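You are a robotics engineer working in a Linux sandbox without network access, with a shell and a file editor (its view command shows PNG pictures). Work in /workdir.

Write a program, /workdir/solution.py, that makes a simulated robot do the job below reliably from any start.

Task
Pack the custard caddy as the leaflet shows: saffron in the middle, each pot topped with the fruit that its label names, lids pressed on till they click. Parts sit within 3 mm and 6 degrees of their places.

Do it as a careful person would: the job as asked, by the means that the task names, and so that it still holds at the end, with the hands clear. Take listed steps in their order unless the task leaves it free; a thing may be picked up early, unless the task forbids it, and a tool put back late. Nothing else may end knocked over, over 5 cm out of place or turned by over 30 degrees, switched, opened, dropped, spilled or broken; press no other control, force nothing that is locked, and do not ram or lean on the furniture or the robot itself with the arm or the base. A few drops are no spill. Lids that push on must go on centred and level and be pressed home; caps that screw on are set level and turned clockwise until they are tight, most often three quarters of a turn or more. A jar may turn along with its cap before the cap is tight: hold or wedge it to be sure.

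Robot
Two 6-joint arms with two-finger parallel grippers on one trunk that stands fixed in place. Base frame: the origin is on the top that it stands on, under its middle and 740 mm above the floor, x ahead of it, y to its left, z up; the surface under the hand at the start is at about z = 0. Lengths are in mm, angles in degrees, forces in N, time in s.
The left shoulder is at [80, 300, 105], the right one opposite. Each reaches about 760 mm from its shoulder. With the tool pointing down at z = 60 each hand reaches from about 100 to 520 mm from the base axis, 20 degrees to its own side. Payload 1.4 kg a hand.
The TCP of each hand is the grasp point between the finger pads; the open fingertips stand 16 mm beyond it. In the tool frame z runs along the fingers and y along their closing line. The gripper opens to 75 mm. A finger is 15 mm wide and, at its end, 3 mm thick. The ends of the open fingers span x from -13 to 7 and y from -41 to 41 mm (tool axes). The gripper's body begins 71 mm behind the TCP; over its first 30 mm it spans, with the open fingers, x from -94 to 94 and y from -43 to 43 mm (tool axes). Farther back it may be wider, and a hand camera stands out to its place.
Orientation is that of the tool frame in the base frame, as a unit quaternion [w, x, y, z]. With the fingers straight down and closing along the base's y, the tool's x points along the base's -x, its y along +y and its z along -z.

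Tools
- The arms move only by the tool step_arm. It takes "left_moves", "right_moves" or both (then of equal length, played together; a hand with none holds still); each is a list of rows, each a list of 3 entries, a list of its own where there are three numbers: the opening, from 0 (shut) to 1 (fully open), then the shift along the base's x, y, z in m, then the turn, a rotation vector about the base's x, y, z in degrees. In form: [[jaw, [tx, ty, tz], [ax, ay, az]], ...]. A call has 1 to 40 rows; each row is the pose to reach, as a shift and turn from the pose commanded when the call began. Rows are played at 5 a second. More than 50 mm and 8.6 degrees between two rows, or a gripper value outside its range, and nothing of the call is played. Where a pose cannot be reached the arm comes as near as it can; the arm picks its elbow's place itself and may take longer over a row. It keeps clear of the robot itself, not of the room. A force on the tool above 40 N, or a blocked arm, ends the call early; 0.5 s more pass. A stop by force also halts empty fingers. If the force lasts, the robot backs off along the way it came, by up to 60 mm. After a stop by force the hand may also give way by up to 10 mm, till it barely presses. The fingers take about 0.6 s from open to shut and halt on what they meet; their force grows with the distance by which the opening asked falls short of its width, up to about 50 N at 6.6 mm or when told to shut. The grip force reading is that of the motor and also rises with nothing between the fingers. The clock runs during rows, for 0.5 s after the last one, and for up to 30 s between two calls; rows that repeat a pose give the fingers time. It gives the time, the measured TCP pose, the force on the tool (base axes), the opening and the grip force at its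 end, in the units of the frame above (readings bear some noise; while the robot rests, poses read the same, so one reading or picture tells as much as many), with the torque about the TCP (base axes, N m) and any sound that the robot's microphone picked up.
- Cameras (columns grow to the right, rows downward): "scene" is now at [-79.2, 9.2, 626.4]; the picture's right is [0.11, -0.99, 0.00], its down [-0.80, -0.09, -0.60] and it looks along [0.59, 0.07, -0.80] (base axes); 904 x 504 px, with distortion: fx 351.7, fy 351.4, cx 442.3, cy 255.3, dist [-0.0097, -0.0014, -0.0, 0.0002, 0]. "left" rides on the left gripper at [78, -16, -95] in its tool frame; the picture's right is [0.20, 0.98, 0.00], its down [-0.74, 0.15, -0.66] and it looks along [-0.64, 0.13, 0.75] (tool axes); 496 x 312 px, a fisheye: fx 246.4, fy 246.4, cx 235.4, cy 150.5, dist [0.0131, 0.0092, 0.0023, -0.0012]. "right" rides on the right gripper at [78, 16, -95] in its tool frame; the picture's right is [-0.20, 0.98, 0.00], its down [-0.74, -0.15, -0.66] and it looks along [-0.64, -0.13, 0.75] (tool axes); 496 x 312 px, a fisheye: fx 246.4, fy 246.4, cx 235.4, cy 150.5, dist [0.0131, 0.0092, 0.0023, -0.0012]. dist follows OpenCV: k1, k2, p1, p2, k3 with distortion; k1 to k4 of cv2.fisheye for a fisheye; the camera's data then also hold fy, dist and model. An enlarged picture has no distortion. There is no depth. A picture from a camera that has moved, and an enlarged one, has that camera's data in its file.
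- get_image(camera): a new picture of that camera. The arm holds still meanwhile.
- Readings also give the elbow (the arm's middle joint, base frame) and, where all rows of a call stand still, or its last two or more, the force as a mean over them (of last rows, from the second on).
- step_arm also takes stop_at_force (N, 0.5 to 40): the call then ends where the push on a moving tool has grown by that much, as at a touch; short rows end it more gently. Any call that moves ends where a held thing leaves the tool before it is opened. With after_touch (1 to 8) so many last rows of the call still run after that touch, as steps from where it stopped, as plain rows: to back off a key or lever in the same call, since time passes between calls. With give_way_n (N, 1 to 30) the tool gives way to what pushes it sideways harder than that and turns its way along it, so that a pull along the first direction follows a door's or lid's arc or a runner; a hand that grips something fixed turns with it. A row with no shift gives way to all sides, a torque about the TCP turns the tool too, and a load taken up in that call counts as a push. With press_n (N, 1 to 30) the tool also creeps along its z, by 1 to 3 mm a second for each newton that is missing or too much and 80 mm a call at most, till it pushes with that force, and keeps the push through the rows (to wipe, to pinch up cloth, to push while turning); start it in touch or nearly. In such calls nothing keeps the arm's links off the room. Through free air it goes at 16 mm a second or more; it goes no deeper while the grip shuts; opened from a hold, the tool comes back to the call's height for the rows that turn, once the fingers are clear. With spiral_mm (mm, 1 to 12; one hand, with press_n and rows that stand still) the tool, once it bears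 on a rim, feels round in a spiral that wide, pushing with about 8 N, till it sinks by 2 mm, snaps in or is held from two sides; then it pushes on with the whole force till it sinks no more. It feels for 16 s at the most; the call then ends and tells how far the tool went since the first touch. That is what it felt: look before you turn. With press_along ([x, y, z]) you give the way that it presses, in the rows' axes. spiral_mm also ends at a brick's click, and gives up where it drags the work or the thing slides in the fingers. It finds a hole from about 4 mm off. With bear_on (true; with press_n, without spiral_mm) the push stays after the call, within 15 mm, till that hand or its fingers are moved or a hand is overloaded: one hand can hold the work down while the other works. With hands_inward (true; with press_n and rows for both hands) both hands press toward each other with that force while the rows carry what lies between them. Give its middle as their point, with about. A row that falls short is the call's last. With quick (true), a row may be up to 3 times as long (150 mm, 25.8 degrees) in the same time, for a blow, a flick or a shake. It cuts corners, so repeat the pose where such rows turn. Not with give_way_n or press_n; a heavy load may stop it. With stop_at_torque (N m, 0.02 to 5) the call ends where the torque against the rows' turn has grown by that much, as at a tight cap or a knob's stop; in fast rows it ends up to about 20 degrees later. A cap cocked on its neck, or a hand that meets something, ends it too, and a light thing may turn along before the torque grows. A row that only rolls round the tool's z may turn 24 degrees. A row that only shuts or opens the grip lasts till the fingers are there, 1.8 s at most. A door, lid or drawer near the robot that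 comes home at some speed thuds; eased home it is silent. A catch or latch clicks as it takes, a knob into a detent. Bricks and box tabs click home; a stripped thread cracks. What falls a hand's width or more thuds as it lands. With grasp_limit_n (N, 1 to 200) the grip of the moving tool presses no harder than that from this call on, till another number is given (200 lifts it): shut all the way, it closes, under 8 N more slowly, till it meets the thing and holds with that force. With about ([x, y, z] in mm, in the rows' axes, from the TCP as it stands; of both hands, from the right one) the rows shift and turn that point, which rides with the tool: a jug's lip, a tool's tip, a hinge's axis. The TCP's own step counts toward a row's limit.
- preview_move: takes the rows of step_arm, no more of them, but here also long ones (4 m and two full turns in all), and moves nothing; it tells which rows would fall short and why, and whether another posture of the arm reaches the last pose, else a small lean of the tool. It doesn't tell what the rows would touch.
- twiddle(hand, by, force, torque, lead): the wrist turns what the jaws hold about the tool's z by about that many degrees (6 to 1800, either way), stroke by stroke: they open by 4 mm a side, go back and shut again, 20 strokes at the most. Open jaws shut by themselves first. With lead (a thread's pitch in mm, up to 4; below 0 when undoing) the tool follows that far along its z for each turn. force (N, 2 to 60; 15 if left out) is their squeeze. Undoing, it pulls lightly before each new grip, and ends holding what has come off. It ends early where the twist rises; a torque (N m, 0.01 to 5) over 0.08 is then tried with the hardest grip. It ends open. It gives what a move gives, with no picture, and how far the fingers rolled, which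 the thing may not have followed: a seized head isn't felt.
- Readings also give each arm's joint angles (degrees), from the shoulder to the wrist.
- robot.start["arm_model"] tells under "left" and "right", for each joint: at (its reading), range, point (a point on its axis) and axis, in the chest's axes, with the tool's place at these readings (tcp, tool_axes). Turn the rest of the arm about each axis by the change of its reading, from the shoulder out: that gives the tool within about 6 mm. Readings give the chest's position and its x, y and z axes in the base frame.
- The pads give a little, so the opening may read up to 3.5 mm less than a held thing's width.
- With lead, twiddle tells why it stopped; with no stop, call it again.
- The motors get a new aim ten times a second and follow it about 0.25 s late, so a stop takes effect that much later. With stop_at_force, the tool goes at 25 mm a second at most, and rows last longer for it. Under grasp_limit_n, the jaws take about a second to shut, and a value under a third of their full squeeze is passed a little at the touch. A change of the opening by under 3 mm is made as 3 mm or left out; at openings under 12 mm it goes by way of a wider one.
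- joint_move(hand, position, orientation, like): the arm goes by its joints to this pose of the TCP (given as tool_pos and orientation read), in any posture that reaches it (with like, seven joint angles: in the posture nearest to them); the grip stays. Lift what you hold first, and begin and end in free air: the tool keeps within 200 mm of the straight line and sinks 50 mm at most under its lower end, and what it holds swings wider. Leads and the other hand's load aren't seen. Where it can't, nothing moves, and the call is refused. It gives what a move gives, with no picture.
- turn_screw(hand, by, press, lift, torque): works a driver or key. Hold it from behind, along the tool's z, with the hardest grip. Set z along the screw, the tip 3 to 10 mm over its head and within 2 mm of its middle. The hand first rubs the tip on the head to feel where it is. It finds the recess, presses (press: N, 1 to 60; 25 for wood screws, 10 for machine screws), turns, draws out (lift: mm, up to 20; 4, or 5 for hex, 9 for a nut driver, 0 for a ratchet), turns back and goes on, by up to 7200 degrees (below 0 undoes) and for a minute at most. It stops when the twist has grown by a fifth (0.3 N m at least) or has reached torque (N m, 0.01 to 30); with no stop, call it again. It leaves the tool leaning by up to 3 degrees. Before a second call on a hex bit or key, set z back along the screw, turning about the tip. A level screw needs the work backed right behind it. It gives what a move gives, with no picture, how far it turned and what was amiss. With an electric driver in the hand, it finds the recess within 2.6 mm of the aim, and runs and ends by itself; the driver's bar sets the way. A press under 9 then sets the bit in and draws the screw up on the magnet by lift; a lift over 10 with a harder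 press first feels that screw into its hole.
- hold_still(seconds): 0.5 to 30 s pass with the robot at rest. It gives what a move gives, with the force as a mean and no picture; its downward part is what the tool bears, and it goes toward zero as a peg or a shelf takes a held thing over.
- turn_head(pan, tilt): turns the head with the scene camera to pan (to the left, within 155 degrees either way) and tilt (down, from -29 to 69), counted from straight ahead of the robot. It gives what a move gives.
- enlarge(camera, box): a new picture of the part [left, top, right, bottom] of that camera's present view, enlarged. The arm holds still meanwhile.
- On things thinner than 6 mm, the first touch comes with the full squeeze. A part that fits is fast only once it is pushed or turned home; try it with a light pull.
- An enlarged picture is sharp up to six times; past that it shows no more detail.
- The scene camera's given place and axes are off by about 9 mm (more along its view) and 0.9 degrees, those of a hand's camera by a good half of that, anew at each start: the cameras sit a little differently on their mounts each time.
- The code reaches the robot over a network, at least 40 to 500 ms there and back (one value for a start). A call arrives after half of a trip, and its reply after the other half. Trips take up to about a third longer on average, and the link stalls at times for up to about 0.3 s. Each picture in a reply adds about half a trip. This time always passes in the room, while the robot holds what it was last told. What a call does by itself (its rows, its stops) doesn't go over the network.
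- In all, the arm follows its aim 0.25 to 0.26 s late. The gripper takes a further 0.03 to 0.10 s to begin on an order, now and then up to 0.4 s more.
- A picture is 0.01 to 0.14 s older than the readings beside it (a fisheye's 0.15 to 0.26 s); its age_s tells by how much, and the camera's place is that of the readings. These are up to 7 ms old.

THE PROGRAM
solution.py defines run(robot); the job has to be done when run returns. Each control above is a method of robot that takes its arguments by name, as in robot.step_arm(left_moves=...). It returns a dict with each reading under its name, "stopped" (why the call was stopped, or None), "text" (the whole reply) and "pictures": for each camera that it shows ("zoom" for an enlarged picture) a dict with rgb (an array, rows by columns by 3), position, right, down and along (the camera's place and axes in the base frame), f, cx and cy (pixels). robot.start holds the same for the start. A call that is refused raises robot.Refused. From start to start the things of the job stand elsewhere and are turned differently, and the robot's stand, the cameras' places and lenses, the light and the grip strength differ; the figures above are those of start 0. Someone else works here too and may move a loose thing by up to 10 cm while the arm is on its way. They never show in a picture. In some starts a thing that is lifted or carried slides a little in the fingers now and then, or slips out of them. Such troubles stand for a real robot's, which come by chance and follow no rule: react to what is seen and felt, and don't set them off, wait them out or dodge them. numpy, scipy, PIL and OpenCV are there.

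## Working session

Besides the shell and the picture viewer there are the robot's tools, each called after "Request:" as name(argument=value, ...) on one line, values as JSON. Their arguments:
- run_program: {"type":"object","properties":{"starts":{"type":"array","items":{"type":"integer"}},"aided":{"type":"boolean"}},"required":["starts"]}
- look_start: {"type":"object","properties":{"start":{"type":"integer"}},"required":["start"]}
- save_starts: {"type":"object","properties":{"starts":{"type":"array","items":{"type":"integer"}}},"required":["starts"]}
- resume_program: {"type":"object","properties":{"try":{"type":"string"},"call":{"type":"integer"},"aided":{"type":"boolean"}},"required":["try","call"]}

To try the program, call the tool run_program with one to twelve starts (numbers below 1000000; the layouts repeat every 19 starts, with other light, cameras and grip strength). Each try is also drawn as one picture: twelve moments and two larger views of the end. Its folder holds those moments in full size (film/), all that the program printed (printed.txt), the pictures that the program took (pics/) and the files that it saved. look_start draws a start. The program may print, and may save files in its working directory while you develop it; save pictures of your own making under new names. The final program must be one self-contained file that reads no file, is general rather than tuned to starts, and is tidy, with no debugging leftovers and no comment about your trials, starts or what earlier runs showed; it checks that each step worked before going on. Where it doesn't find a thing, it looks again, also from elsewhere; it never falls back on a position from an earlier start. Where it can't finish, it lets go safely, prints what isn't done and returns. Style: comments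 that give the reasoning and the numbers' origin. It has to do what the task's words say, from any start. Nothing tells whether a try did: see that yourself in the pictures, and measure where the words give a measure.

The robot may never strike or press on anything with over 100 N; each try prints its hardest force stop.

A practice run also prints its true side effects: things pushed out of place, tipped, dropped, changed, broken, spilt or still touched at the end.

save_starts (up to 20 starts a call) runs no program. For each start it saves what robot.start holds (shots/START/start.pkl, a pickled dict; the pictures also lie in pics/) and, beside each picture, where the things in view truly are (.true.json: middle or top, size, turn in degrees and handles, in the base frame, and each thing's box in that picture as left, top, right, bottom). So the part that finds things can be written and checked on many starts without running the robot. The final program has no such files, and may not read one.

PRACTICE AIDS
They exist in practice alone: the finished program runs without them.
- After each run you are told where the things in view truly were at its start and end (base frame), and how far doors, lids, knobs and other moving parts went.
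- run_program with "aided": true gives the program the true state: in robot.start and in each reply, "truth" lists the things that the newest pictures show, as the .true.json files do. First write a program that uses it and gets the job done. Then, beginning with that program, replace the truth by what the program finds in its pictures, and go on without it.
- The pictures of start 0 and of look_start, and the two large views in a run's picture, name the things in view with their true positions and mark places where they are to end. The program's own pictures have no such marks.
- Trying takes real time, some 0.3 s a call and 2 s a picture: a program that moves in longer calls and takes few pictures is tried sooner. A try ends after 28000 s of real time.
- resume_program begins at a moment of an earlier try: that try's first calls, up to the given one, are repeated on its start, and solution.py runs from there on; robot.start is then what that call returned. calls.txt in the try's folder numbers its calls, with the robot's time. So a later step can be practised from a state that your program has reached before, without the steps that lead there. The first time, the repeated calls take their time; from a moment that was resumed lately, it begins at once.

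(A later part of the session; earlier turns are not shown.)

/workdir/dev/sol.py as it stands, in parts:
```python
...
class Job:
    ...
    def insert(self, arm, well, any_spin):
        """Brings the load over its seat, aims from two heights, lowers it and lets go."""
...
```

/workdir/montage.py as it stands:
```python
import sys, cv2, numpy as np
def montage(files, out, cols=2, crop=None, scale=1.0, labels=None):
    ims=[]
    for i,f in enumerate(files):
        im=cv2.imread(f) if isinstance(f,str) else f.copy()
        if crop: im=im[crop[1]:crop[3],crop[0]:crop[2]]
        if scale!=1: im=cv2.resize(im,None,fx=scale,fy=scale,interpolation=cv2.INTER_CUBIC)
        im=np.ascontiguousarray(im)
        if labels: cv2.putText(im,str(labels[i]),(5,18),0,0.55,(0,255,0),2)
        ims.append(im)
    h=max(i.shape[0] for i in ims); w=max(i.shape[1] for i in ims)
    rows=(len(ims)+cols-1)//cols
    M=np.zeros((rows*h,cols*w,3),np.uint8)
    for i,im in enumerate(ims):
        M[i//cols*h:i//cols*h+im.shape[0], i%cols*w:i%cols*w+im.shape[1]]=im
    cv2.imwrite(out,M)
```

Request:
run_program(starts=[368,369,370,371,372,373,374,375,376,377,378,379])

```text
start 368: the program ran to its end; ended at 754 s after 459 calls; force stops 0; side effects: none; picture: runs/072_start368/film.png
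truly, at the start (base frame, mm): custard caddy middle [317.0, 50.0, 15.0], turned -90.0 degrees; saffron tin middle [211.0, 299.0, 30.0], turned 140.0 degrees; custard pot middle [362.0, 453.0, 37.0], turned -159.0 degrees; custard pot middle [280.0, 331.0, 37.0], turned 90.0 degrees; custard pot middle [471.0, 351.0, 32.0], turned -100.0 degrees; custard pot middle [372.0, 362.0, 37.0], turned 7.0 degrees; ripe strawberry middle [140.0, -117.0, 14.0], turned -11.0 degrees; seedless grape middle [279.0, -403.0, 11.0], turned -22.0 degrees; apple piece middle [367.0, -116.0, 21.0], turned -113.0 degrees; banana slice middle [169.0, 134.0, 8.0], turned -58.0 degrees; dome lid middle [267.0, -269.0, 32.0], turned 90.0 degrees; dome lid middle [362.0, -370.0, 27.0], turned 149.0 degrees; dome lid middle [367.0, -211.0, 32.0], turned 87.0 degrees; dome lid middle [467.0, -281.0, 22.0], turned -19.0 degrees; lemon wedge middle [329.0, 242.0, 20.0], turned 175.0 degrees; pot board middle [330.0, 335.0, 5.0], turned -90.0 degrees
truly, at the end (base frame, mm): custard caddy middle [318.0, 50.0, 15.0], turned -90.0 degrees; saffron tin middle [320.0, 51.0, 31.0], turned 69.0 degrees; custard pot middle [269.0, 0.0, 38.0], turned 170.0 degrees; custard pot middle [369.0, 0.0, 38.0], turned 79.0 degrees; custard pot middle [270.0, 100.0, 38.0], turned -115.0 degrees; custard pot middle [369.0, 100.0, 38.0], turned 6.0 degrees; ripe strawberry middle [270.0, 101.0, 69.0], turned -91.0 degrees; seedless grape middle [270.0, 0.0, 66.0], turned 58.0 degrees; apple piece middle [370.0, 101.0, 66.0], turned -90.0 degrees; banana slice middle [371.0, 1.0, 63.0], turned 17.0 degrees; dome lid middle [369.0, 0.0, 79.0], turned 70.0 degrees; dome lid middle [369.0, 100.0, 79.0], turned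 -67.0 degrees; dome lid middle [270.0, 100.0, 79.0], turned 92.0 degrees; dome lid middle [269.0, 0.0, 80.0], turned 5.0 degrees; pot board middle [330.0, 335.0, 5.0], turned -90.0 degrees; lemon wedge middle [329.0, 242.0, 20.0], turned 175.0 degrees
The caddy is packed.

start 369: the program ran to its end; ended at 841 s after 493 calls; force stops 0; side effects: none; picture: runs/072_start369/film.png
truly, at the start (base frame, mm): custard caddy middle [363.0, -29.0, 15.0], turned 1.0 degrees; saffron tin middle [509.0, 297.0, 20.0], turned -161.0 degrees; custard pot middle [447.0, 157.0, 37.0], turned 18.0 degrees; custard pot middle [318.0, 254.0, 37.0], turned 87.0 degrees; custard pot middle [286.0, 382.0, 37.0], turned -11.0 degrees; custard pot middle [418.0, 249.0, 37.0], turned 87.0 degrees; ripe strawberry middle [288.0, -235.0, 24.0], turned 90.0 degrees; seedless grape middle [500.0, -413.0, 11.0], turned 84.0 degrees; apple piece middle [413.0, -386.0, 21.0], turned -88.0 degrees; banana slice middle [234.0, 219.0, 13.0], turned -95.0 degrees; dome lid middle [318.0, -321.0, 32.0], turned 90.0 degrees; dome lid middle [287.0, -420.0, 32.0], turned 175.0 degrees; dome lid middle [395.0, -315.0, 32.0], turned 7.0 degrees; dome lid middle [202.0, -189.0, 22.0], turned -160.0 degrees; pot board middle [368.0, 256.0, 5.0], turned -93.0 degrees; lid board middle [368.0, -325.0, 5.0], turned -90.0 degrees
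truly, at the end (base frame, mm): custard caddy middle [363.0, -29.0, 15.0], turned 1.0 degrees; saffron tin middle [363.0, -26.0, 31.0], turned 151.0 degrees; custard pot middle [413.0, -75.0, 38.0], turned 14.0 degrees; custard pot middle [314.0, -77.0, 38.0], turned 78.0 degrees; custard pot middle [312.0, 23.0, 38.0], turned -24.0 degrees; custard pot middle [412.0, 24.0, 38.0], turned 93.0 degrees; ripe strawberry middle [315.0, -77.0, 69.0], turned 3.0 degrees; seedless grape middle [414.0, -75.0, 66.0], turned 109.0 degrees; apple piece middle [312.0, 23.0, 66.0], turned 1.0 degrees; banana slice middle [414.0, 24.0, 63.0], turned -14.0 degrees; dome lid middle [312.0, 23.0, 79.0], turned 111.0 degrees; dome lid middle [412.0, 24.0, 79.0], turned -124.0 degrees; dome lid middle [413.0, -75.0, 79.0], turned -6.0 degrees; dome lid middle [314.0, -77.0, 79.0], turned -149.0 degrees; lid board middle [368.0, -325.0, 5.0], turned -90.0 degrees; pot board middle [368.0, 256.0, 5.0], turned -93.0 degrees
The caddy is packed.

start 370: the program ran to its end; ended at 829 s after 486 calls; force stops 0; side effects: none; picture: runs/072_start370/film.png
truly, at the start (base frame, mm): custard caddy middle [339.0, 13.0, 15.0], turned -90.0 degrees; saffron tin middle [512.0, 404.0, 24.0], turned 45.0 degrees; custard pot middle [299.0, 411.0, 37.0], turned -40.0 degrees; custard pot middle [316.0, 276.0, 37.0], turned 83.0 degrees; custard pot middle [220.0, 318.0, 27.0], turned -143.0 degrees; custard pot middle [415.0, 264.0, 37.0], turned 83.0 degrees; ripe strawberry middle [288.0, -185.0, 24.0], turned 90.0 degrees; seedless grape middle [520.0, -265.0, 11.0], turned -58.0 degrees; apple piece middle [238.0, -250.0, 17.0], turned 59.0 degrees; banana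 slice middle [288.0, -133.0, 13.0], turned 29.0 degrees; dome lid middle [318.0, -271.0, 32.0], turned 90.0 degrees; dome lid middle [369.0, -451.0, 22.0], turned -117.0 degrees; dome lid middle [424.0, -232.0, 32.0], turned -3.0 degrees; dome lid middle [468.0, -384.0, 32.0], turned -151.0 degrees; pot board middle [366.0, 274.0, 5.0], turned -97.0 degrees; lid board middle [368.0, -275.0, 5.0], turned -90.0 degrees
truly, at the end (base frame, mm): custard caddy middle [339.0, 13.0, 15.0], turned -90.0 degrees; saffron tin middle [341.0, 12.0, 31.0], turned -30.0 degrees; custard pot middle [291.0, -38.0, 38.0], turned -64.0 degrees; custard pot middle [391.0, -37.0, 38.0], turned 88.0 degrees; custard pot middle [291.0, 63.0, 38.0], turned -138.0 degrees; custard pot middle [391.0, 63.0, 38.0], turned 93.0 degrees; ripe strawberry middle [290.0, 62.0, 69.0], turned -88.0 degrees; seedless grape middle [292.0, -38.0, 66.0], turned 17.0 degrees; apple piece middle [392.0, 63.0, 66.0], turned -90.0 degrees; banana slice middle [392.0, -36.0, 63.0], turned -31.0 degrees; dome lid middle [291.0, 63.0, 79.0], turned 105.0 degrees; dome lid middle [291.0, -38.0, 79.0], turned -117.0 degrees; dome lid middle [391.0, -37.0, 79.0], turned -22.0 degrees; dome lid middle [391.0, 63.0, 79.0], turned -61.0 degrees; lid board middle [368.0, -275.0, 5.0], turned -90.0 degrees; pot board middle [366.0, 274.0, 5.0], turned -97.0 degrees
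The caddy is packed.

start 371: the program ran to its end; ended at 1082 s after 528 calls; force stops 0; side effects: none; picture: runs/072_start371/film.png
truly, at the start (base frame, mm): custard caddy middle [334.0, 102.0, 15.0], turned -89.0 degrees; saffron tin middle [271.0, 307.0, 30.0], turned -114.0 degrees; custard pot middle [220.0, 404.0, 27.0], turned -126.0 degrees; custard pot middle [319.0, 380.0, 37.0], turned 85.0 degrees; custard pot middle [415.0, 527.0, 32.0], turned -121.0 degrees; custard pot middle [426.0, 399.0, 37.0], turned 22.0 degrees; ripe strawberry middle [191.0, -17.0, 14.0], turned -44.0 degrees; seedless grape middle [387.0, -65.0, 11.0], turned -41.0 degrees; apple piece middle [247.0, -123.0, 16.0], turned 59.0 degrees; banana slice middle [243.0, 513.0, 8.0], turned -12.0 degrees; dome lid middle [329.0, -184.0, 32.0], turned 84.0 degrees; dome lid middle [287.0, -366.0, 26.0], turned 55.0 degrees; dome lid middle [422.0, -270.0, 32.0], turned -55.0 degrees; dome lid middle [434.0, -384.0, 22.0], turned -138.0 degrees; lemon wedge middle [361.0, 287.0, 20.0], turned 170.0 degrees; pot board middle [369.0, 379.0, 5.0], turned -95.0 degrees
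truly, at the end (base frame, mm): custard caddy middle [334.0, 102.0, 15.0], turned -89.0 degrees; saffron tin middle [336.0, 102.0, 31.0], turned -98.0 degrees; custard pot middle [288.0, 52.0, 38.0], turned 25.0 degrees; custard pot middle [387.0, 53.0, 38.0], turned -114.0 degrees; custard pot middle [286.0, 151.0, 38.0], turned 135.0 degrees; custard pot middle [386.0, 153.0, 38.0], turned 173.0 degrees; ripe strawberry middle [286.0, 152.0, 69.0], turned -91.0 degrees; seedless grape middle [288.0, 51.0, 66.0], turned -61.0 degrees; apple piece middle [387.0, 154.0, 66.0], turned -89.0 degrees; banana slice middle [387.0, 53.0, 63.0], turned -126.0 degrees; dome lid middle [387.0, 53.0, 79.0], turned 61.0 degrees; dome lid middle [386.0, 153.0, 80.0], turned -159.0 degrees; dome lid middle [287.0, 151.0, 80.0], turned -44.0 degrees; dome lid middle [288.0, 52.0, 79.0], turned -127.0 degrees; lemon wedge middle [361.0, 287.0, 20.0], turned 170.0 degrees; pot board middle [369.0, 379.0, 5.0], turned -95.0 degrees
Starting afresh: the pot slipped in the fingers.
Starting afresh: the pot slipped in the fingers.
The caddy is packed.

start 372: the program ran to its end; ended at 1092 s after 516 calls; force stops 0; side effects: none; picture: runs/072_start372/film.png
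truly, at the start (base frame, mm): custard caddy middle [367.0, 0.0, 15.0], turned -90.0 degrees; saffron tin middle [458.0, 384.0, 30.0], turned -99.0 degrees; custard pot middle [535.0, 261.0, 27.0], turned 66.0 degrees; custard pot middle [312.0, 290.0, 37.0], turned -174.0 degrees; custard pot middle [227.0, 160.0, 32.0], turned -63.0 degrees; custard pot middle [418.0, 271.0, 37.0], turned 90.0 degrees; ripe strawberry middle [225.0, -89.0, 14.0], turned 18.0 degrees; seedless grape middle [468.0, -125.0, 11.0], turned 169.0 degrees; apple piece middle [431.0, -427.0, 11.0], turned 94.0 degrees; banana slice middle [218.0, 271.0, 8.0], turned 165.0 degrees; dome lid middle [318.0, -271.0, 32.0], turned 90.0 degrees; dome lid middle [517.0, -346.0, 26.0], turned -54.0 degrees; dome lid middle [395.0, -314.0, 32.0], turned 81.0 degrees; dome lid middle [238.0, -424.0, 26.0], turned 61.0 degrees; pot board middle [368.0, 275.0, 5.0], turned -90.0 degrees; lid board middle [368.0, -275.0, 5.0], turned -90.0 degrees
truly, at the end (base frame, mm): custard caddy middle [368.0, 0.0, 15.0], turned -90.0 degrees; saffron tin middle [370.0, -1.0, 31.0], turned -158.0 degrees; custard pot middle [320.0, 51.0, 38.0], turned 2.0 degrees; custard pot middle [420.0, 50.0, 38.0], turned -113.0 degrees; custard pot middle [420.0, -50.0, 38.0], turned -106.0 degrees; custard pot middle [319.0, -50.0, 38.0], turned 70.0 degrees; ripe strawberry middle [321.0, 50.0, 69.0], turned -96.0 degrees; seedless grape middle [321.0, -50.0, 66.0], turned 135.0 degrees; apple piece middle [421.0, 50.0, 66.0], turned -90.0 degrees; banana slice middle [419.0, -49.0, 63.0], turned 71.0 degrees; dome lid middle [319.0, -50.0, 79.0], turned 76.0 degrees; dome lid middle [420.0, 50.0, 79.0], turned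 -8.0 degrees; dome lid middle [319.0, 51.0, 80.0], turned -160.0 degrees; dome lid middle [420.0, -50.0, 79.0], turned -70.0 degrees; lid board middle [368.0, -275.0, 5.0], turned -90.0 degrees; pot board middle [368.0, 275.0, 5.0], turned -90.0 degrees
The caddy is packed.

start 373: the program ran to its end; ended at 952 s after 533 calls; force stops 0; side effects: fc strawberry broken; picture: runs/072_start373/film.png
truly, at the start (base frame, mm): custard caddy middle [337.0, 98.0, 15.0], turned -103.0 degrees; saffron tin middle [473.0, 261.0, 30.0], turned -128.0 degrees; custard pot middle [307.0, 522.0, 33.0], turned -45.0 degrees; custard pot middle [318.0, 371.0, 37.0], turned 90.0 degrees; custard pot middle [226.0, 388.0, 32.0], turned -6.0 degrees; custard pot middle [420.0, 390.0, 37.0], turned -13.0 degrees; ripe strawberry middle [210.0, -131.0, 14.0], turned 102.0 degrees; seedless grape middle [367.0, -87.0, 21.0], turned 163.0 degrees; apple piece middle [416.0, -273.0, 21.0], turned 21.0 degrees; banana slice middle [214.0, 320.0, 8.0], turned 124.0 degrees; dome lid middle [340.0, -189.0, 32.0], turned -61.0 degrees; dome lid middle [342.0, -320.0, 29.0], turned 130.0 degrees; dome lid middle [422.0, -170.0, 32.0], turned 93.0 degrees; dome lid middle [509.0, -248.0, 29.0], turned 157.0 degrees; lemon wedge middle [368.0, 283.0, 20.0], turned 175.0 degrees; pot board middle [368.0, 375.0, 5.0], turned -90.0 degrees
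truly, at the end (base frame, mm): custard caddy middle [337.0, 98.0, 15.0], turned -103.0 degrees; saffron tin middle [339.0, 98.0, 31.0], turned -166.0 degrees; custard pot middle [301.0, 158.0, 38.0], turned -150.0 degrees; custard pot middle [376.0, 37.0, 38.0], turned 91.0 degrees; custard pot middle [399.0, 136.0, 38.0], turned 91.0 degrees; custard pot middle [279.0, 60.0, 38.0], turned -127.0 degrees; ripe strawberry middle [302.0, 158.0, 69.0], turned -109.0 degrees; seedless grape middle [279.0, 60.0, 66.0], turned -118.0 degrees; apple piece middle [400.0, 136.0, 66.0], turned -103.0 degrees; banana slice middle [377.0, 37.0, 63.0], turned 20.0 degrees; dome lid middle [376.0, 37.0, 79.0], turned -76.0 degrees; dome lid middle [302.0, 158.0, 80.0], turned -109.0 degrees; dome lid middle [279.0, 60.0, 79.0], turned 110.0 degrees; dome lid middle [399.0, 136.0, 79.0], turned -152.0 degrees; pot board middle [368.0, 375.0, 5.0], turned -90.0 degrees; lemon wedge middle [368.0, 282.0, 20.0], turned 175.0 degrees
The caddy is packed.

start 374: the program ran to its end; ended at 876 s after 532 calls; force stops 0; side effects: none; picture: runs/072_start374/film.png
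truly, at the start (base frame, mm): custard caddy middle [334.0, 35.0, 15.0], turned -96.0 degrees; saffron tin middle [219.0, 225.0, 18.0], turned -82.0 degrees; custard pot middle [323.0, 462.0, 27.0], turned 44.0 degrees; custard pot middle [318.0, 298.0, 37.0], turned 95.0 degrees; custard pot middle [223.0, 332.0, 32.0], turned -24.0 degrees; custard pot middle [400.0, 302.0, 37.0], turned 118.0 degrees; ripe strawberry middle [205.0, -207.0, 14.0], turned -137.0 degrees; seedless grape middle [479.0, -129.0, 11.0], turned 33.0 degrees; apple piece middle [192.0, -135.0, 11.0], turned 126.0 degrees; banana slice middle [449.0, 371.0, 18.0], turned 93.0 degrees; dome lid middle [318.0, -271.0, 32.0], turned 90.0 degrees; dome lid middle [325.0, -437.0, 22.0], turned 93.0 degrees; dome lid middle [418.0, -271.0, 32.0], turned 90.0 degrees; dome lid middle [479.0, -420.0, 27.0], turned 173.0 degrees; pot board middle [368.0, 305.0, 5.0], turned -85.0 degrees; lid board middle [368.0, -275.0, 5.0], turned -90.0 degrees
truly, at the end (base frame, mm): custard caddy middle [334.0, 35.0, 15.0], turned -96.0 degrees; saffron tin middle [336.0, 34.0, 31.0], turned -27.0 degrees; custard pot middle [282.0, -10.0, 38.0], turned -49.0 degrees; custard pot middle [391.0, 79.0, 38.0], turned 93.0 degrees; custard pot middle [292.0, 89.0, 38.0], turned 91.0 degrees; custard pot middle [382.0, -21.0, 38.0], turned 106.0 degrees; ripe strawberry middle [294.0, 90.0, 69.0], turned -98.0 degrees; seedless grape middle [280.0, -12.0, 66.0], turned 27.0 degrees; apple piece middle [392.0, 79.0, 66.0], turned -97.0 degrees; banana slice middle [381.0, -22.0, 63.0], turned 37.0 degrees; dome lid middle [292.0, 89.0, 79.0], turned 104.0 degrees; dome lid middle [282.0, -10.0, 79.0],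 turned 82.0 degrees; dome lid middle [382.0, -21.0, 80.0], turned 68.0 degrees; dome lid middle [391.0, 79.0, 79.0], turned -78.0 degrees; lid board middle [368.0, -275.0, 5.0], turned -90.0 degrees; pot board middle [368.0, 305.0, 5.0], turned -85.0 degrees
Starting afresh: the tin isn't where it was.
Starting afresh: the pot isn't where it was.
The caddy is packed.

start 375: the program ran to its end; ended at 1272 s after 737 calls; force stops 0; side effects: none; picture: runs/072_start375/film.png
truly, at the start (base frame, mm): custard caddy middle [346.0, 10.0, 15.0], turned -72.0 degrees; saffron tin middle [370.0, 455.0, 20.0], turned 173.0 degrees; custard pot middle [274.0, 222.0, 37.0], turned 91.0 degrees; custard pot middle [318.0, 303.0, 37.0], turned 90.0 degrees; custard pot middle [526.0, 277.0, 27.0], turned -12.0 degrees; custard pot middle [418.0, 303.0, 37.0], turned 90.0 degrees; ripe strawberry middle [202.0, -156.0, 14.0], turned -143.0 degrees; seedless grape middle [401.0, -371.0, 21.0], turned -175.0 degrees; apple piece middle [512.0, -365.0, 11.0], turned -176.0 degrees; banana slice middle [460.0, 158.0, 14.0], turned 176.0 degrees; dome lid middle [325.0, -278.0, 32.0], turned -76.0 degrees; dome lid middle [521.0, -270.0, 22.0], turned -143.0 degrees; dome lid middle [412.0, -279.0, 32.0], turned 84.0 degrees; dome lid middle [372.0, -452.0, 22.0], turned 40.0 degrees; pot board middle [368.0, 307.0, 5.0], turned -90.0 degrees; lid board middle [363.0, -271.0, 5.0], turned -91.0 degrees
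truly, at the end (base frame, mm): custard caddy middle [346.0, 10.0, 15.0], turned -72.0 degrees; saffron tin middle [350.0, 10.0, 31.0], turned 121.0 degrees; custard pot middle [317.0, -52.0, 38.0], turned 78.0 degrees; custard pot middle [411.0, -22.0, 38.0], turned -3.0 degrees; custard pot middle [286.0, 42.0, 38.0], turned -77.0 degrees; custard pot middle [381.0, 74.0, 38.0], turned 112.0 degrees; ripe strawberry middle [286.0, 42.0, 69.0], turned -70.0 degrees; seedless grape middle [317.0, -52.0, 66.0], turned -116.0 degrees; apple piece middle [380.0, 73.0, 66.0], turned -72.0 degrees; banana slice middle [413.0, -22.0, 63.0], turned 160.0 degrees; dome lid middle [286.0, 42.0, 79.0], turned -64.0 degrees; dome lid middle [317.0, -52.0, 79.0], turned -145.0 degrees; dome lid middle [411.0, -22.0, 79.0], turned 82.0 degrees; dome lid middle [381.0, 74.0, 80.0], turned 131.0 degrees; lid board middle [363.0, -271.0, 5.0], turned -91.0 degrees; pot board middle [368.0, 307.0, 5.0], turned -90.0 degrees
Starting afresh: the pot slipped in the fingers.
Starting afresh: the pot slipped in the fingers.
Starting afresh: the pot slipped in the fingers.
Starting afresh: the pot slipped in the fingers.
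Starting afresh: something is in the fingers' way at the banana.
The caddy is packed.

start 376: the program ran to its end; ended at 1066 s after 596 calls; force stops 0; side effects: none; picture: runs/072_start376/film.png
truly, at the start (base frame, mm): custard caddy middle [335.0, -2.0, 15.0], turned -98.0 degrees; saffron tin middle [224.0, 179.0, 20.0], turned 83.0 degrees; custard pot middle [276.0, 440.0, 27.0], turned -172.0 degrees; custard pot middle [318.0, 271.0, 37.0], turned 90.0 degrees; custard pot middle [506.0, 282.0, 32.0], turned -33.0 degrees; custard pot middle [399.0, 268.0, 37.0], turned 116.0 degrees; ripe strawberry middle [210.0, -202.0, 14.0], turned 138.0 degrees; seedless grape middle [451.0, -350.0, 21.0], turned -53.0 degrees; apple piece middle [502.0, -389.0, 15.0], turned -103.0 degrees; banana slice middle [261.0, 272.0, 18.0], turned 102.0 degrees; dome lid middle [328.0, -249.0, 32.0], turned -87.0 degrees; dome lid middle [383.0, -414.0, 30.0], turned -5.0 degrees; dome lid middle [418.0, -271.0, 32.0], turned 90.0 degrees; dome lid middle [525.0, -293.0, 22.0], turned 17.0 degrees; pot board middle [368.0, 275.0, 5.0], turned -90.0 degrees; lid board middle [368.0, -275.0, 5.0], turned -90.0 degrees
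truly, at the end (base frame, mm): custard caddy middle [335.0, -2.0, 15.0], turned -98.0 degrees; saffron tin middle [337.0, -2.0, 31.0], turned -69.0 degrees; custard pot middle [379.0, -59.0, 38.0], turned 30.0 degrees; custard pot middle [393.0, 41.0, 38.0], turned -68.0 degrees; custard pot middle [294.0, 54.0, 38.0], turned -22.0 degrees; custard pot middle [280.0, -45.0, 38.0], turned 41.0 degrees; ripe strawberry middle [295.0, 53.0, 69.0], turned -97.0 degrees; seedless grape middle [280.0, -46.0, 66.0], turned 24.0 degrees; apple piece middle [393.0, 39.0, 66.0], turned -97.0 degrees; banana slice middle [382.0, -59.0, 63.0], turned 34.0 degrees; dome lid middle [294.0, 54.0, 79.0], turned -75.0 degrees; dome lid middle [393.0, 41.0, 79.0], turned 122.0 degrees; dome lid middle [379.0, -59.0, 79.0], turned 70.0 degrees; dome lid middle [280.0, -45.0, 79.0], turned 84.0 degrees; pot board middle [368.0, 275.0, 5.0], turned -90.0 degrees; lid board middle [368.0, -275.0, 5.0], turned -90.0 degrees
Starting afresh: the pot isn't where it was.
Starting afresh: the pot slipped in the fingers.
Starting afresh: the pot slipped in the fingers.
The caddy is packed.

start 377: the program ran to its end; ended at 875 s after 514 calls; force stops 0; side effects: none; picture: runs/072_start377/film.png
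truly, at the start (base frame, mm): custard caddy middle [314.0, -109.0, 15.0], turned 177.0 degrees; saffron tin middle [454.0, 66.0, 30.0], turned -88.0 degrees; custard pot middle [414.0, 321.0, 27.0], turned 153.0 degrees; custard pot middle [320.0, 148.0, 37.0], turned 92.0 degrees; custard pot middle [512.0, 186.0, 32.0], turned 150.0 degrees; custard pot middle [417.0, 199.0, 37.0], turned 166.0 degrees; ripe strawberry middle [288.0, -285.0, 24.0], turned 90.0 degrees; seedless grape middle [218.0, -378.0, 11.0], turned -25.0 degrees; apple piece middle [235.0, -320.0, 16.0], turned -92.0 degrees; banana slice middle [235.0, 258.0, 14.0], turned 75.0 degrees; dome lid middle [318.0, -371.0, 32.0], turned 90.0 degrees; dome lid middle [354.0, -551.0, 22.0], turned -101.0 degrees; dome lid middle [418.0, -371.0, 32.0], turned 90.0 degrees; dome lid middle [354.0, -444.0, 32.0], turned -179.0 degrees; lid board middle [368.0, -375.0, 5.0], turned -90.0 degrees; pot board middle [370.0, 154.0, 5.0], turned -88.0 degrees
truly, at the end (base frame, mm): custard caddy middle [314.0, -109.0, 15.0], turned 177.0 degrees; saffron tin middle [313.0, -112.0, 31.0], turned -141.0 degrees; custard pot middle [366.0, -65.0, 38.0], turned 151.0 degrees; custard pot middle [360.0, -165.0, 38.0], turned 72.0 degrees; custard pot middle [267.0, -59.0, 38.0], turned 108.0 degrees; custard pot middle [260.0, -158.0, 38.0], turned 88.0 degrees; ripe strawberry middle [367.0, -64.0, 69.0], turned -180.0 degrees; seedless grape middle [267.0, -60.0, 66.0], turned -164.0 degrees; apple piece middle [362.0, -164.0, 66.0], turned 177.0 degrees; banana slice middle [261.0, -158.0, 63.0], turned -112.0 degrees; dome lid middle [366.0, -65.0, 79.0], turned 153.0 degrees; dome lid middle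 [260.0, -158.0, 79.0], turned -110.0 degrees; dome lid middle [267.0, -59.0, 79.0], turned 111.0 degrees; dome lid middle [360.0, -165.0, 79.0], turned -97.0 degrees; lid board middle [368.0, -375.0, 5.0], turned -90.0 degrees; pot board middle [370.0, 154.0, 5.0], turned -88.0 degrees
Starting afresh: the lid isn't where it was.
The caddy is packed.

start 378: the program ran to its end; ended at 900 s after 456 calls; force stops 0; side effects: none; picture: runs/072_start378/film.png
truly, at the start (base frame, mm): custard caddy middle [317.0, 0.0, 15.0], turned -90.0 degrees; saffron tin middle [214.0, 129.0, 25.0], turned 175.0 degrees; custard pot middle [483.0, 284.0, 27.0], turned -61.0 degrees; custard pot middle [268.0, 271.0, 37.0], turned 90.0 degrees; custard pot middle [355.0, 416.0, 34.0], turned 64.0 degrees; custard pot middle [361.0, 320.0, 37.0], turned 13.0 degrees; ripe strawberry middle [164.0, -107.0, 14.0], turned 43.0 degrees; seedless grape middle [221.0, -129.0, 11.0], turned -79.0 degrees; apple piece middle [171.0, -162.0, 11.0], turned 165.0 degrees; banana slice middle [265.0, 400.0, 18.0], turned -91.0 degrees; dome lid middle [268.0, -271.0, 32.0], turned 90.0 degrees; dome lid middle [285.0, -399.0, 32.0], turned -61.0 degrees; dome lid middle [368.0, -271.0, 32.0], turned 90.0 degrees; dome lid middle [371.0, -160.0, 32.0], turned -90.0 degrees; pot board middle [318.0, 275.0, 5.0], turned -90.0 degrees; lid board middle [318.0, -275.0, 5.0], turned -90.0 degrees
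truly, at the end (base frame, mm): custard caddy middle [318.0, 0.0, 15.0], turned -90.0 degrees; saffron tin middle [321.0, 0.0, 31.0], turned -119.0 degrees; custard pot middle [269.0, 50.0, 38.0], turned -132.0 degrees; custard pot middle [270.0, -49.0, 38.0], turned -30.0 degrees; custard pot middle [369.0, 50.0, 38.0], turned -65.0 degrees; custard pot middle [370.0, -50.0, 38.0], turned -52.0 degrees; ripe strawberry middle [270.0, 50.0, 69.0], turned -92.0 degrees; seedless grape middle [269.0, -50.0, 66.0], turned -116.0 degrees; apple piece middle [371.0, 51.0, 66.0], turned -89.0 degrees; banana slice middle [371.0, -51.0, 63.0], turned -81.0 degrees; dome lid middle [270.0, -49.0, 79.0], turned 115.0 degrees; dome lid middle [369.0, 51.0, 80.0], turned 35.0 degrees; dome lid middle [270.0, 50.0, 80.0], turned 110.0 degrees; dome lid middle [370.0, -50.0, 79.0], turned -115.0 degrees; pot board middle [318.0, 275.0, 5.0], turned -90.0 degrees; lid board middle [318.0, -275.0, 5.0], turned -90.0 degrees
The caddy is packed.

start 379: the program ran to its end; ended at 1009 s after 633 calls; force stops 0; side effects: none; picture: runs/072_start379/film.png
truly, at the start (base frame, mm): custard caddy middle [349.0, 67.0, 15.0], turned 180.0 degrees; saffron tin middle [398.0, 233.0, 30.0], turned -90.0 degrees; custard pot middle [384.0, 471.0, 33.0], turned 86.0 degrees; custard pot middle [258.0, 311.0, 37.0], turned 45.0 degrees; custard pot middle [268.0, 501.0, 27.0], turned 80.0 degrees; custard pot middle [368.0, 321.0, 37.0], turned 90.0 degrees; ripe strawberry middle [147.0, -161.0, 14.0], turned -19.0 degrees; seedless grape middle [207.0, -81.0, 21.0], turned 168.0 degrees; apple piece middle [201.0, -140.0, 21.0], turned 101.0 degrees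; dome lid middle [264.0, -221.0, 32.0], turned -8.0 degrees; dome lid middle [234.0, -308.0, 32.0], turned -55.0 degrees; dome lid middle [366.0, -201.0, 32.0], turned 89.0 degrees; dome lid middle [350.0, -102.0, 32.0], turned -131.0 degrees; pot board middle [318.0, 325.0, 5.0], turned -90.0 degrees; lemon wedge middle [318.0, 233.0, 20.0], turned 175.0 degrees; lid board middle [315.0, -204.0, 5.0], turned -91.0 degrees
truly, at the end (base frame, mm): custard caddy middle [349.0, 67.0, 15.0], turned 180.0 degrees; saffron tin middle [349.0, 65.0, 31.0], turned -160.0 degrees; custard pot middle [299.0, 114.0, 38.0], turned -35.0 degrees; custard pot middle [399.0, 115.0, 38.0], turned -161.0 degrees; custard pot middle [399.0, 14.0, 38.0], turned -151.0 degrees; custard pot middle [300.0, 15.0, 38.0], turned 28.0 degrees; ripe strawberry middle [399.0, 116.0, 69.0], turned 177.0 degrees; seedless grape middle [300.0, 114.0, 66.0], turned 178.0 degrees; apple piece middle [398.0, 16.0, 66.0], turned 179.0 degrees; banana slice middle [299.0, 15.0, 63.0], turned -170.0 degrees; dome lid middle [399.0, 14.0, 79.0], turned -23.0 degrees; dome lid middle [300.0, 15.0, 79.0], turned -46.0 degrees; dome lid middle [299.0, 114.0, 80.0], turned 162.0 degrees; dome lid middle [399.0, 115.0, 79.0], turned -127.0 degrees; pot board middle [318.0, 325.0, 5.0], turned -90.0 degrees; lemon wedge middle [318.0, 232.0, 20.0], turned 175.0 degrees
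Starting afresh: something is in the fingers' way at the banana.
The caddy is packed.
```

```bash
cd /workdir; ls runs/072_start373 | head; ls runs/072_start373/pics | wc -l; head -c 1500 runs/072_start373/calls.txt; echo; grep -n "grasp_limit" runs/072_start373/calls.txt | cut -c1-260 | head -80
```

```text
calls.txt
film
film.png
pics
printed.txt
solution.py
416
1 1.9 s step_arm
2 4.7 s step_arm
3 6.4 s step_arm
4 9.2 s step_arm
5 10.6 s turn_head
6 10.9 s get_image
7 11.2 s enlarge
8 11.7 s enlarge
9 12.0 s enlarge
10 12.4 s enlarge
11 12.8 s enlarge
12 13.2 s enlarge
13 13.5 s enlarge
14 13.9 s enlarge
15 16.6 s enlarge
16 26.2 s enlarge
17 31.3 s step_arm
18 31.6 s enlarge
19 37.8 s step_arm
20 40.2 s step_arm
21 40.4 s enlarge
22 46.3 s step_arm
23 48.2 s step_arm
24 48.5 s enlarge
25 52.0 s step_arm
26 52.2 s enlarge
27 57.5 s step_arm
28 57.7 s enlarge
29 61.4 s step_arm
30 61.6 s enlarge
31 67.1 s step_arm
32 67.3 s enlarge
33 72.0 s step_arm
34 72.2 s enlarge
35 72.9 s enlarge
36 76.3 s step_arm
37 81.3 s step_arm
38 82.5 s step_arm
39 82.7 s enlarge
40 89.2 s step_arm
41 91.3 s step_arm
42 91.6 s enlarge
43 97.3 s step_arm
44 99.1 s step_arm
45 99.3 s enlarge
46 104.9 s step_arm
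47 106.4 s step_arm
48 106.7 s enlarge
49 110.3 s step_arm
50 110.6 s enlarge
51 115.4 s step_arm
52 115.7 s enlarge
53 118.1 s step_arm
54 118.3 s enlarge
55 123.8 s step_arm
56 125.1 s step_arm
57 125.4 s enlarge
58 128.1 s step_arm
59 132.3 s step_arm
60 135.3 s step_arm
61 135.5 s enlarge
62 137.9 s step_arm
63 138.2 s enlarge
64 140.4 s step_arm
65 141.8 s step_arm
66 143.5 s step_arm
67 143.8 s enlarge
68 147.0 s step_arm
69 149.4 s step_arm
70 149.6 s enlarge
71 153.4 s step_arm
72 153.7 s enlarge
73 154.3 s enlarge
74 156.2 s step_arm
75 156.5 s enlarge
76 157.1 s enlarge
77 159.4 s step_arm
78 161.2 s step_arm
79 163.5 s step_arm
80 163.8 s 
```

```bash
cd /workdir; ls runs/072_start373/pics | sed -n '1,12p'; ls runs/072_start373/pics/*.png | tail -3; cat dev/mont.py; awk '$1>=225 && $1<=420 {printf "%s:%s:%s ", $1,$2,substr($4,1,1)}' runs/072_start373/calls.txt; cat runs/072_start373/pics/$(ls runs/072_start373/pics | grep json | sed -n 100p)
```

```text
000_left.json
000_left.png
000_right.json
000_right.png
000_scene.json
000_scene.png
007_scene.json
007_scene.png
008_zoom.json
008_zoom.png
009_zoom.json
009_zoom.png
runs/072_start373/pics/568_zoom.png
runs/072_start373/pics/573_zoom.png
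runs/072_start373/pics/574_zoom.png
import sys,glob;sys.path.insert(0,'/workdir');import cv2,numpy as np
from montage import montage
d=sorted(glob.glob(f'/workdir/runs/{int(sys.argv[1]):03d}_start{sys.argv[2]}'))[0];lo,hi=int(sys.argv[3]),int(sys.argv[4]);pat=sys.argv[5] if len(sys.argv)>5 else '';sz=int(sys.argv[6]) if len(sys.argv)>6 else 300
import re
fs=[f for f in sorted(glob.glob(d+'/dbg_*.jpg')) if lo<=int(f.split('dbg_')[1][:4])<=hi and re.search(pat,f.split('dbg_')[1])]
ims=[cv2.putText(cv2.resize(cv2.imread(f),(sz,sz),interpolation=cv2.INTER_AREA),f.split('dbg_')[1][:-4],(3,14),0,.5,(255,255,0),1) for f in fs]
montage(ims,'/workdir/tmp/m0.png',min(len(ims),1800//sz));print(len(ims))
225:442.5:s 226:443.9:s 227:444.1:e 228:445.9:s 229:446.2:e 230:446.6:e 231:449.7:s 232:452.9:s 233:453.2:e 234:453.7:e 235:458.6:s 236:458.8:e 237:462.6:s 238:467.6:s 239:468.9:s 240:469.1:e 241:472.5:s 242:472.7:e 243:474.8:s 244:476.2:s 245:477.8:s 246:479.7:s 247:481.1:s 248:481.4:e 249:484.3:s 250:486.6:s 251:486.9:e 252:492.2:s 253:497.2:s 254:498.6:s 255:498.8:e 256:499.4:e 257:501.2:s 258:501.4:e 259:502.0:e 260:503.8:s 261:505.2:s 262:506.6:s 263:506.8:e 264:508.4:s 265:509.9:s 266:510.1:e 267:512.1:s 268:512.3:e 269:512.8:e 270:515.7:s 271:517.6:s 272:517.9:e 273:519.7:s 274:519.9:e 275:520.4:e 276:522.9:s 277:525.7:s 278:527.1:s 279:527.3:e 280:529.3:s 281:529.5:e 282:530.0:e 283:533.0:s 284:535.8:s 285:536.1:e 286:536.6:e 287:541.0:s 288:541.2:e 289:545.6:s 290:547.4:s 291:547.7:e 292:551.8:s 293:552.0:e 294:552.5:e 295:554.7:s 296:556.1:s 297:557.8:s 298:558.1:e 299:560.6:s 300:563.0:s 301:563.2:e 302:565.4:s 303:565.6:e 304:566.2:e 305:568.0:s 306:568.2:e 307:568.8:e 308:570.6:s 309:572.0:s 310:572.2:e 311:574.0:s 312:574.2:e 313:574.7:e 314:577.4:s 315:578.7:s 316:580.1:s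 317:581.5:s 318:581.7:e 319:583.5:s 320:583.8:e 321:584.2:e 322:587.1:s 323:589.2:s 324:589.5:e 325:590.0:e 326:593.1:s 327:595.3:s 328:595.6:e 329:598.3:s 330:599.9:s 331:601.5:s 332:601.7:e 333:604.1:s 334:605.4:s 335:607.2:s 336:607.4:e 337:610.4:s 338:612.7:s 339:613.0:e 340:618.4:s 341:621.1:s 342:621.4:e 343:622.0:e 344:623.8:s 345:624.0:e 346:624.6:e 347:626.2:s 348:627.6:s 349:627.8:e 350:629.6:s 351:629.8:e 352:630.3:e 353:633.2:s 354:636.8:s 355:637.1:e 356:637.5:e 357:640.7:s 358:644.1:s 359:647.7:s 360:647.9:e 361:650.9:s 362:651.1:e 363:653.3:s 364:654.7:s 365:656.0:s 366:657.8:s 367:658.0:e 368:661.2:s 369:663.5:s 370:663.8:e 371:669.1:s 372:670.5:s 373:670.7:e 374:671.3:e 375:673.1:s 376:673.3:e 377:673.8:e 378:675.5:s 379:675.8:e 380:677.7:s 381:678.0:e 382:678.5:e 383:681.2:s 384:684.9:s 385:685.1:e 386:685.6:e 387:690.2:s 388:693.4:s 389:693.7:e 390:696.1:s 391:696.3:e 392:699.1:s 393:699.4:e 394:702.2:s 395:704.5:s 396:704.8:e 397:710.3:s 398:712.7:s 399:712.9:e 400:713.7:e 401:716.0:s 402:716.3:e 403:717.0:e 404:718.5:s 405:720.1:s 406:722.0:s 407:724.4:s 408:724.6:e 409:725.1:e 410:727.5:s 411:733.0:s 412:734.6:s 413:735.9:s 414:737.3:s 415:739.4:s 416:741.0:s 417:742.6:s 418:745.1:s 419:747.9:s 420:752.4:s {"position": [177.0, -69.9, 209.9], "right": [-0.5582, 0.7591, -0.3348], "down": [0.6926, 0.6486, 0.3156], "along": [0.4568, -0.0557, -0.8879], "f": 982.8, "cx": 238.2, "cy": 619.9, "age_s": 0.195}
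```

```bash
cd /workdir; cat > dev/mont2.py <<'EOF'
# mont2.py RUN START lo hi [size] : the program's own pictures by call number
import sys,glob;sys.path.insert(0,'/workdir');import cv2,numpy as np
from montage import montage
d=f'/workdir/runs/{int(sys.argv[1]):03d}_start{sys.argv[2]}';lo,hi=int(sys.argv[3]),int(sys.argv[4]);sz=int(sys.argv[5]) if len(sys.argv)>5 else 200
calls=[int(l.split()[0]) for l in open(d+'/calls.txt') if l.split()[3] in('enlarge','get_image')]
fs=[f for f in sorted(glob.glob(d+'/pics/*.png')) if not f.split('/')[-1].startswith('000')]
print(len(calls),len(fs))
ims=[]
for k,f in zip(calls,fs):
    if lo<=k<=hi:
        im=cv2.imread(f);im=np.clip(im*min(2.5,120/im.mean()),0,255).astype(np.uint8)
        ims.append(cv2.putText(cv2.resize(im,(sz,sz),interpolation=cv2.INTER_AREA),str(k),(3,14),0,.5,(255,255,0),1))
montage(ims,'/workdir/tmp/m0.png',min(len(ims),1800//sz));print(len(ims))
EOF
python3 dev/mont2.py 72 373 235 410 170
```

```text
205 205
75
```

View /workdir/tmp/m0.png

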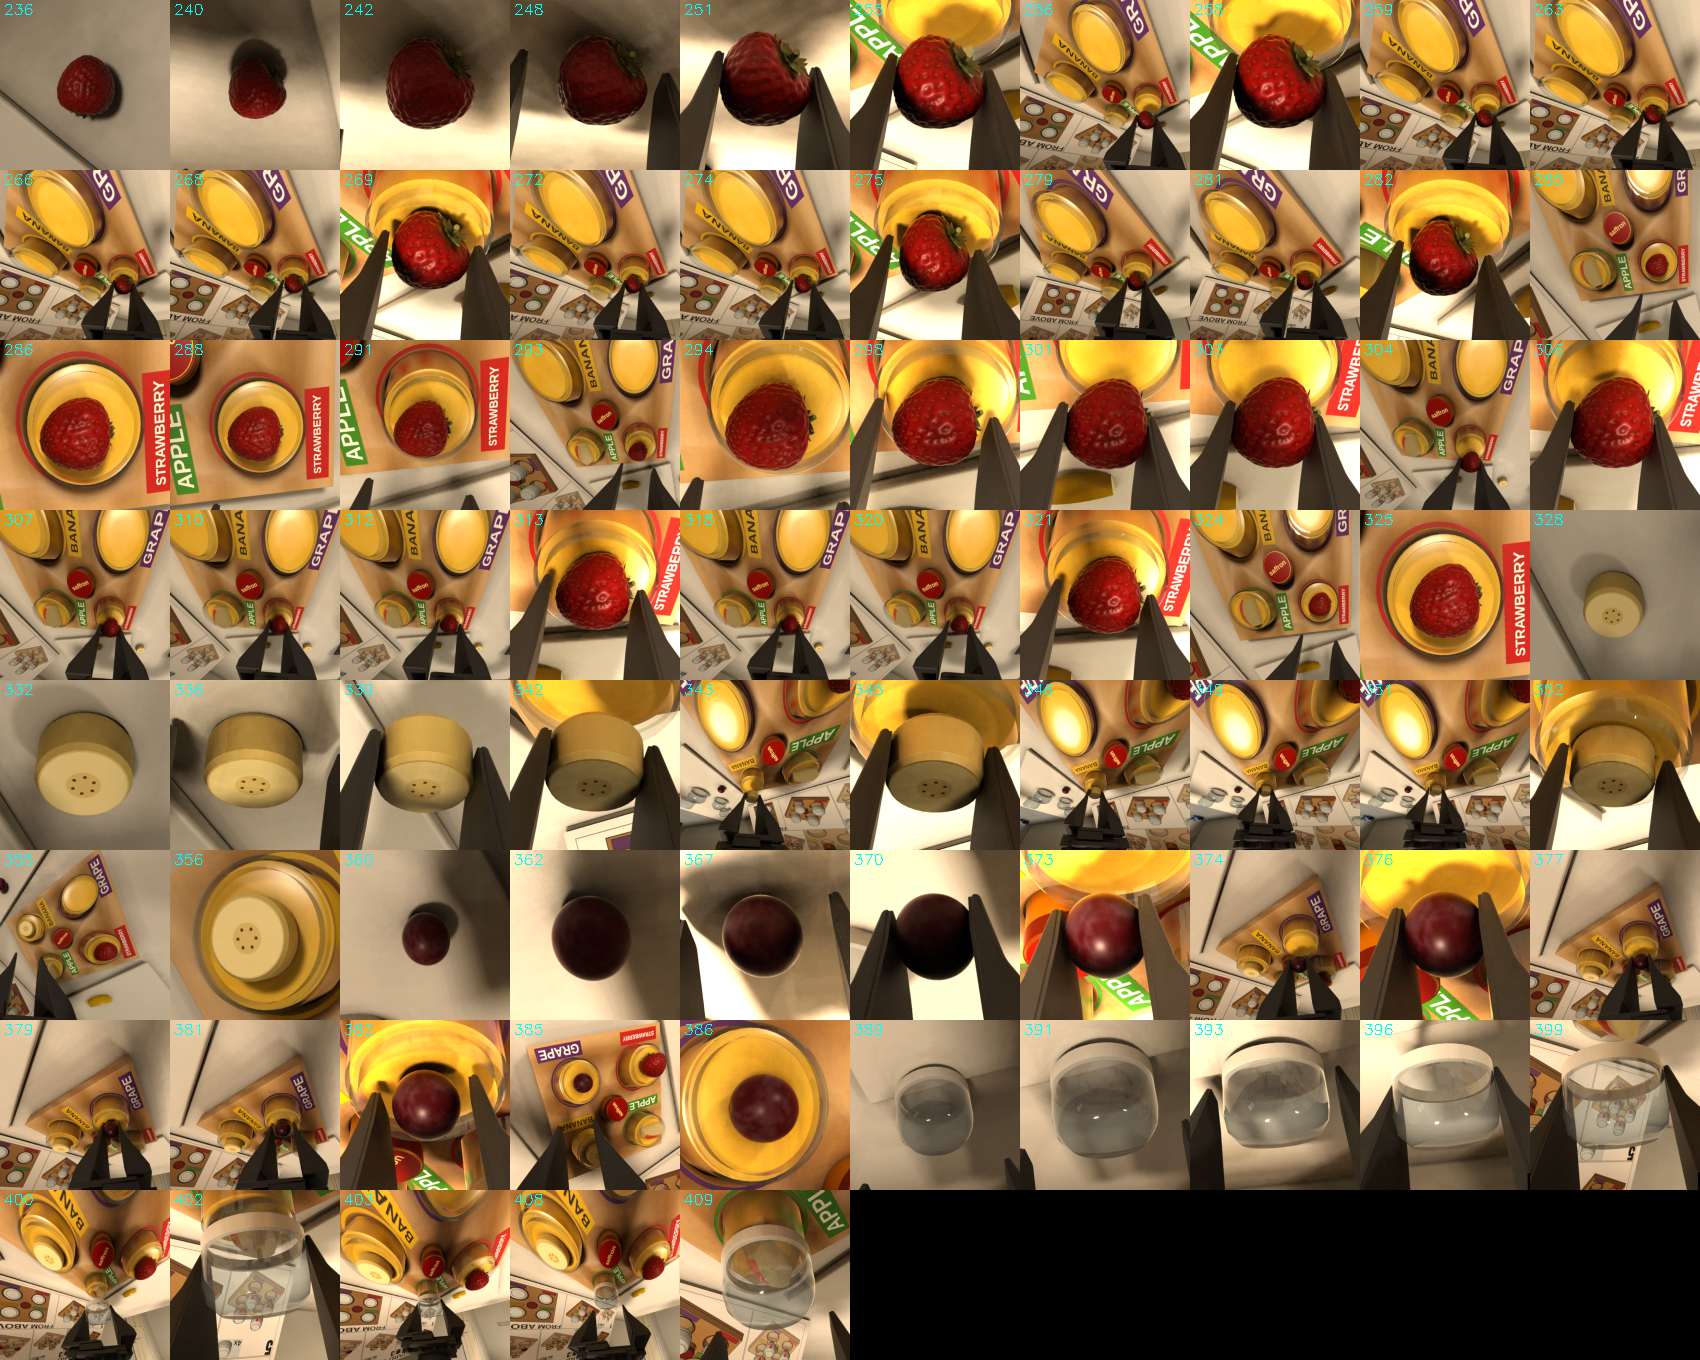

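```bash
cd /workdir; cat > solution.py <<'EOF'
def run(robot):
    s = robot.start
    print({k: v for k, v in s.items() if any(w in k for w in ("gripper", "finger", "force", "stopped", "heard", "tool_pos"))})
EOF
```

```text
(no output)
```

Request:
resume_program(try="072_start373", call=271)

```text
start 373: the program ran to its end; ended at 518 s after 0 calls; force stops 0; side effects: fc strawberry broken; fc strawberry is still touched; picture: runs/073_start373/film.png
truly, at the start (base frame, mm): custard caddy middle [337.0, 98.0, 15.0], turned -103.0 degrees; saffron tin middle [473.0, 261.0, 30.0], turned -128.0 degrees; custard pot middle [307.0, 522.0, 33.0], turned -45.0 degrees; custard pot middle [318.0, 371.0, 37.0], turned 90.0 degrees; custard pot middle [226.0, 388.0, 32.0], turned -6.0 degrees; custard pot middle [420.0, 390.0, 37.0], turned -13.0 degrees; ripe strawberry middle [210.0, -131.0, 14.0], turned 102.0 degrees; seedless grape middle [367.0, -87.0, 21.0], turned 163.0 degrees; apple piece middle [416.0, -273.0, 21.0], turned 21.0 degrees; banana slice middle [214.0, 320.0, 8.0], turned 124.0 degrees; dome lid middle [340.0, -189.0, 32.0], turned -61.0 degrees; dome lid middle [342.0, -320.0, 29.0], turned 130.0 degrees; dome lid middle [422.0, -170.0, 32.0], turned 93.0 degrees; dome lid middle [509.0, -248.0, 29.0], turned 157.0 degrees; lemon wedge middle [368.0, 283.0, 20.0], turned 175.0 degrees; pot board middle [368.0, 375.0, 5.0], turned -90.0 degrees
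truly, at the end (base frame, mm): custard caddy middle [337.0, 98.0, 15.0], turned -103.0 degrees; saffron tin middle [339.0, 98.0, 31.0], turned -166.0 degrees; custard pot middle [301.0, 158.0, 38.0], turned -150.0 degrees; custard pot middle [376.0, 37.0, 38.0], turned 91.0 degrees; custard pot middle [399.0, 135.0, 38.0], turned 91.0 degrees; custard pot middle [279.0, 60.0, 38.0], turned -127.0 degrees; ripe strawberry middle [304.0, 157.0, 70.0], turned -106.0 degrees; seedless grape middle [367.0, -87.0, 21.0], turned 163.0 degrees; apple piece middle [399.0, 135.0, 66.0], turned -103.0 degrees; banana slice middle [214.0, 320.0, 8.0], turned 124.0 degrees; dome lid middle [340.0, -189.0, 32.0], turned -61.0 degrees; dome lid middle [342.0, -320.0, 29.0], turned 130.0 degrees; dome lid middle [422.0, -170.0, 32.0], turned 93.0 degrees; dome lid middle [509.0, -248.0, 29.0], turned 157.0 degrees; lemon wedge middle [368.0, 282.0, 20.0], turned 175.0 degrees; pot board middle [368.0, 375.0, 5.0], turned -90.0 degrees
{'stopped': None, 'left_tool_pos': [301.7, 160.4, 79.7], 'left_force': [0.1, 0.2, -0.3], 'left_gripper_width': 27.0, 'left_finger_force': 5.7, 'right_tool_pos': [258.0, -374.5, 334.6], 'right_force': [0.6, -1.0, 0.5], 'right_gripper_width': 41.8, 'right_finger_force': 0.0}
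```

Request:
resume_program(try="072_start373", call=277)

```text
start 373: the program ran to its end; ended at 526 s after 0 calls; force stops 0; side effects: fc strawberry broken; fc strawberry is still touched; picture: runs/074_start373/film.png
truly, at the start (base frame, mm): custard caddy middle [337.0, 98.0, 15.0], turned -103.0 degrees; saffron tin middle [473.0, 261.0, 30.0], turned -128.0 degrees; custard pot middle [307.0, 522.0, 33.0], turned -45.0 degrees; custard pot middle [318.0, 371.0, 37.0], turned 90.0 degrees; custard pot middle [226.0, 388.0, 32.0], turned -6.0 degrees; custard pot middle [420.0, 390.0, 37.0], turned -13.0 degrees; ripe strawberry middle [210.0, -131.0, 14.0], turned 102.0 degrees; seedless grape middle [367.0, -87.0, 21.0], turned 163.0 degrees; apple piece middle [416.0, -273.0, 21.0], turned 21.0 degrees; banana slice middle [214.0, 320.0, 8.0], turned 124.0 degrees; dome lid middle [340.0, -189.0, 32.0], turned -61.0 degrees; dome lid middle [342.0, -320.0, 29.0], turned 130.0 degrees; dome lid middle [422.0, -170.0, 32.0], turned 93.0 degrees; dome lid middle [509.0, -248.0, 29.0], turned 157.0 degrees; lemon wedge middle [368.0, 283.0, 20.0], turned 175.0 degrees; pot board middle [368.0, 375.0, 5.0], turned -90.0 degrees
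truly, at the end (base frame, mm): custard caddy middle [337.0, 98.0, 15.0], turned -103.0 degrees; saffron tin middle [339.0, 98.0, 31.0], turned -166.0 degrees; custard pot middle [301.0, 158.0, 38.0], turned -150.0 degrees; custard pot middle [376.0, 37.0, 38.0], turned 91.0 degrees; custard pot middle [399.0, 135.0, 38.0], turned 91.0 degrees; custard pot middle [279.0, 60.0, 38.0], turned -127.0 degrees; ripe strawberry middle [305.0, 157.0, 71.0], turned -120.0 degrees; seedless grape middle [367.0, -87.0, 21.0], turned 163.0 degrees; apple piece middle [399.0, 135.0, 66.0], turned -103.0 degrees; banana slice middle [214.0, 320.0, 8.0], turned 124.0 degrees; dome lid middle [340.0, -189.0, 32.0], turned -61.0 degrees; dome lid middle [342.0, -320.0, 29.0], turned 130.0 degrees; dome lid middle [422.0, -170.0, 32.0], turned 93.0 degrees; dome lid middle [509.0, -248.0, 29.0], turned 157.0 degrees; lemon wedge middle [368.0, 282.0, 20.0], turned 175.0 degrees; pot board middle [368.0, 375.0, 5.0], turned -90.0 degrees
{'stopped': None, 'left_tool_pos': [304.1, 162.0, 80.0], 'left_force': [1.1, -1.4, 0.4], 'left_gripper_width': 28.2, 'left_finger_force': 1.5, 'right_tool_pos': [258.0, -374.4, 334.6], 'right_force': [0.6, -1.2, 0.5], 'right_gripper_width': 41.8, 'right_finger_force': 0.0}
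```

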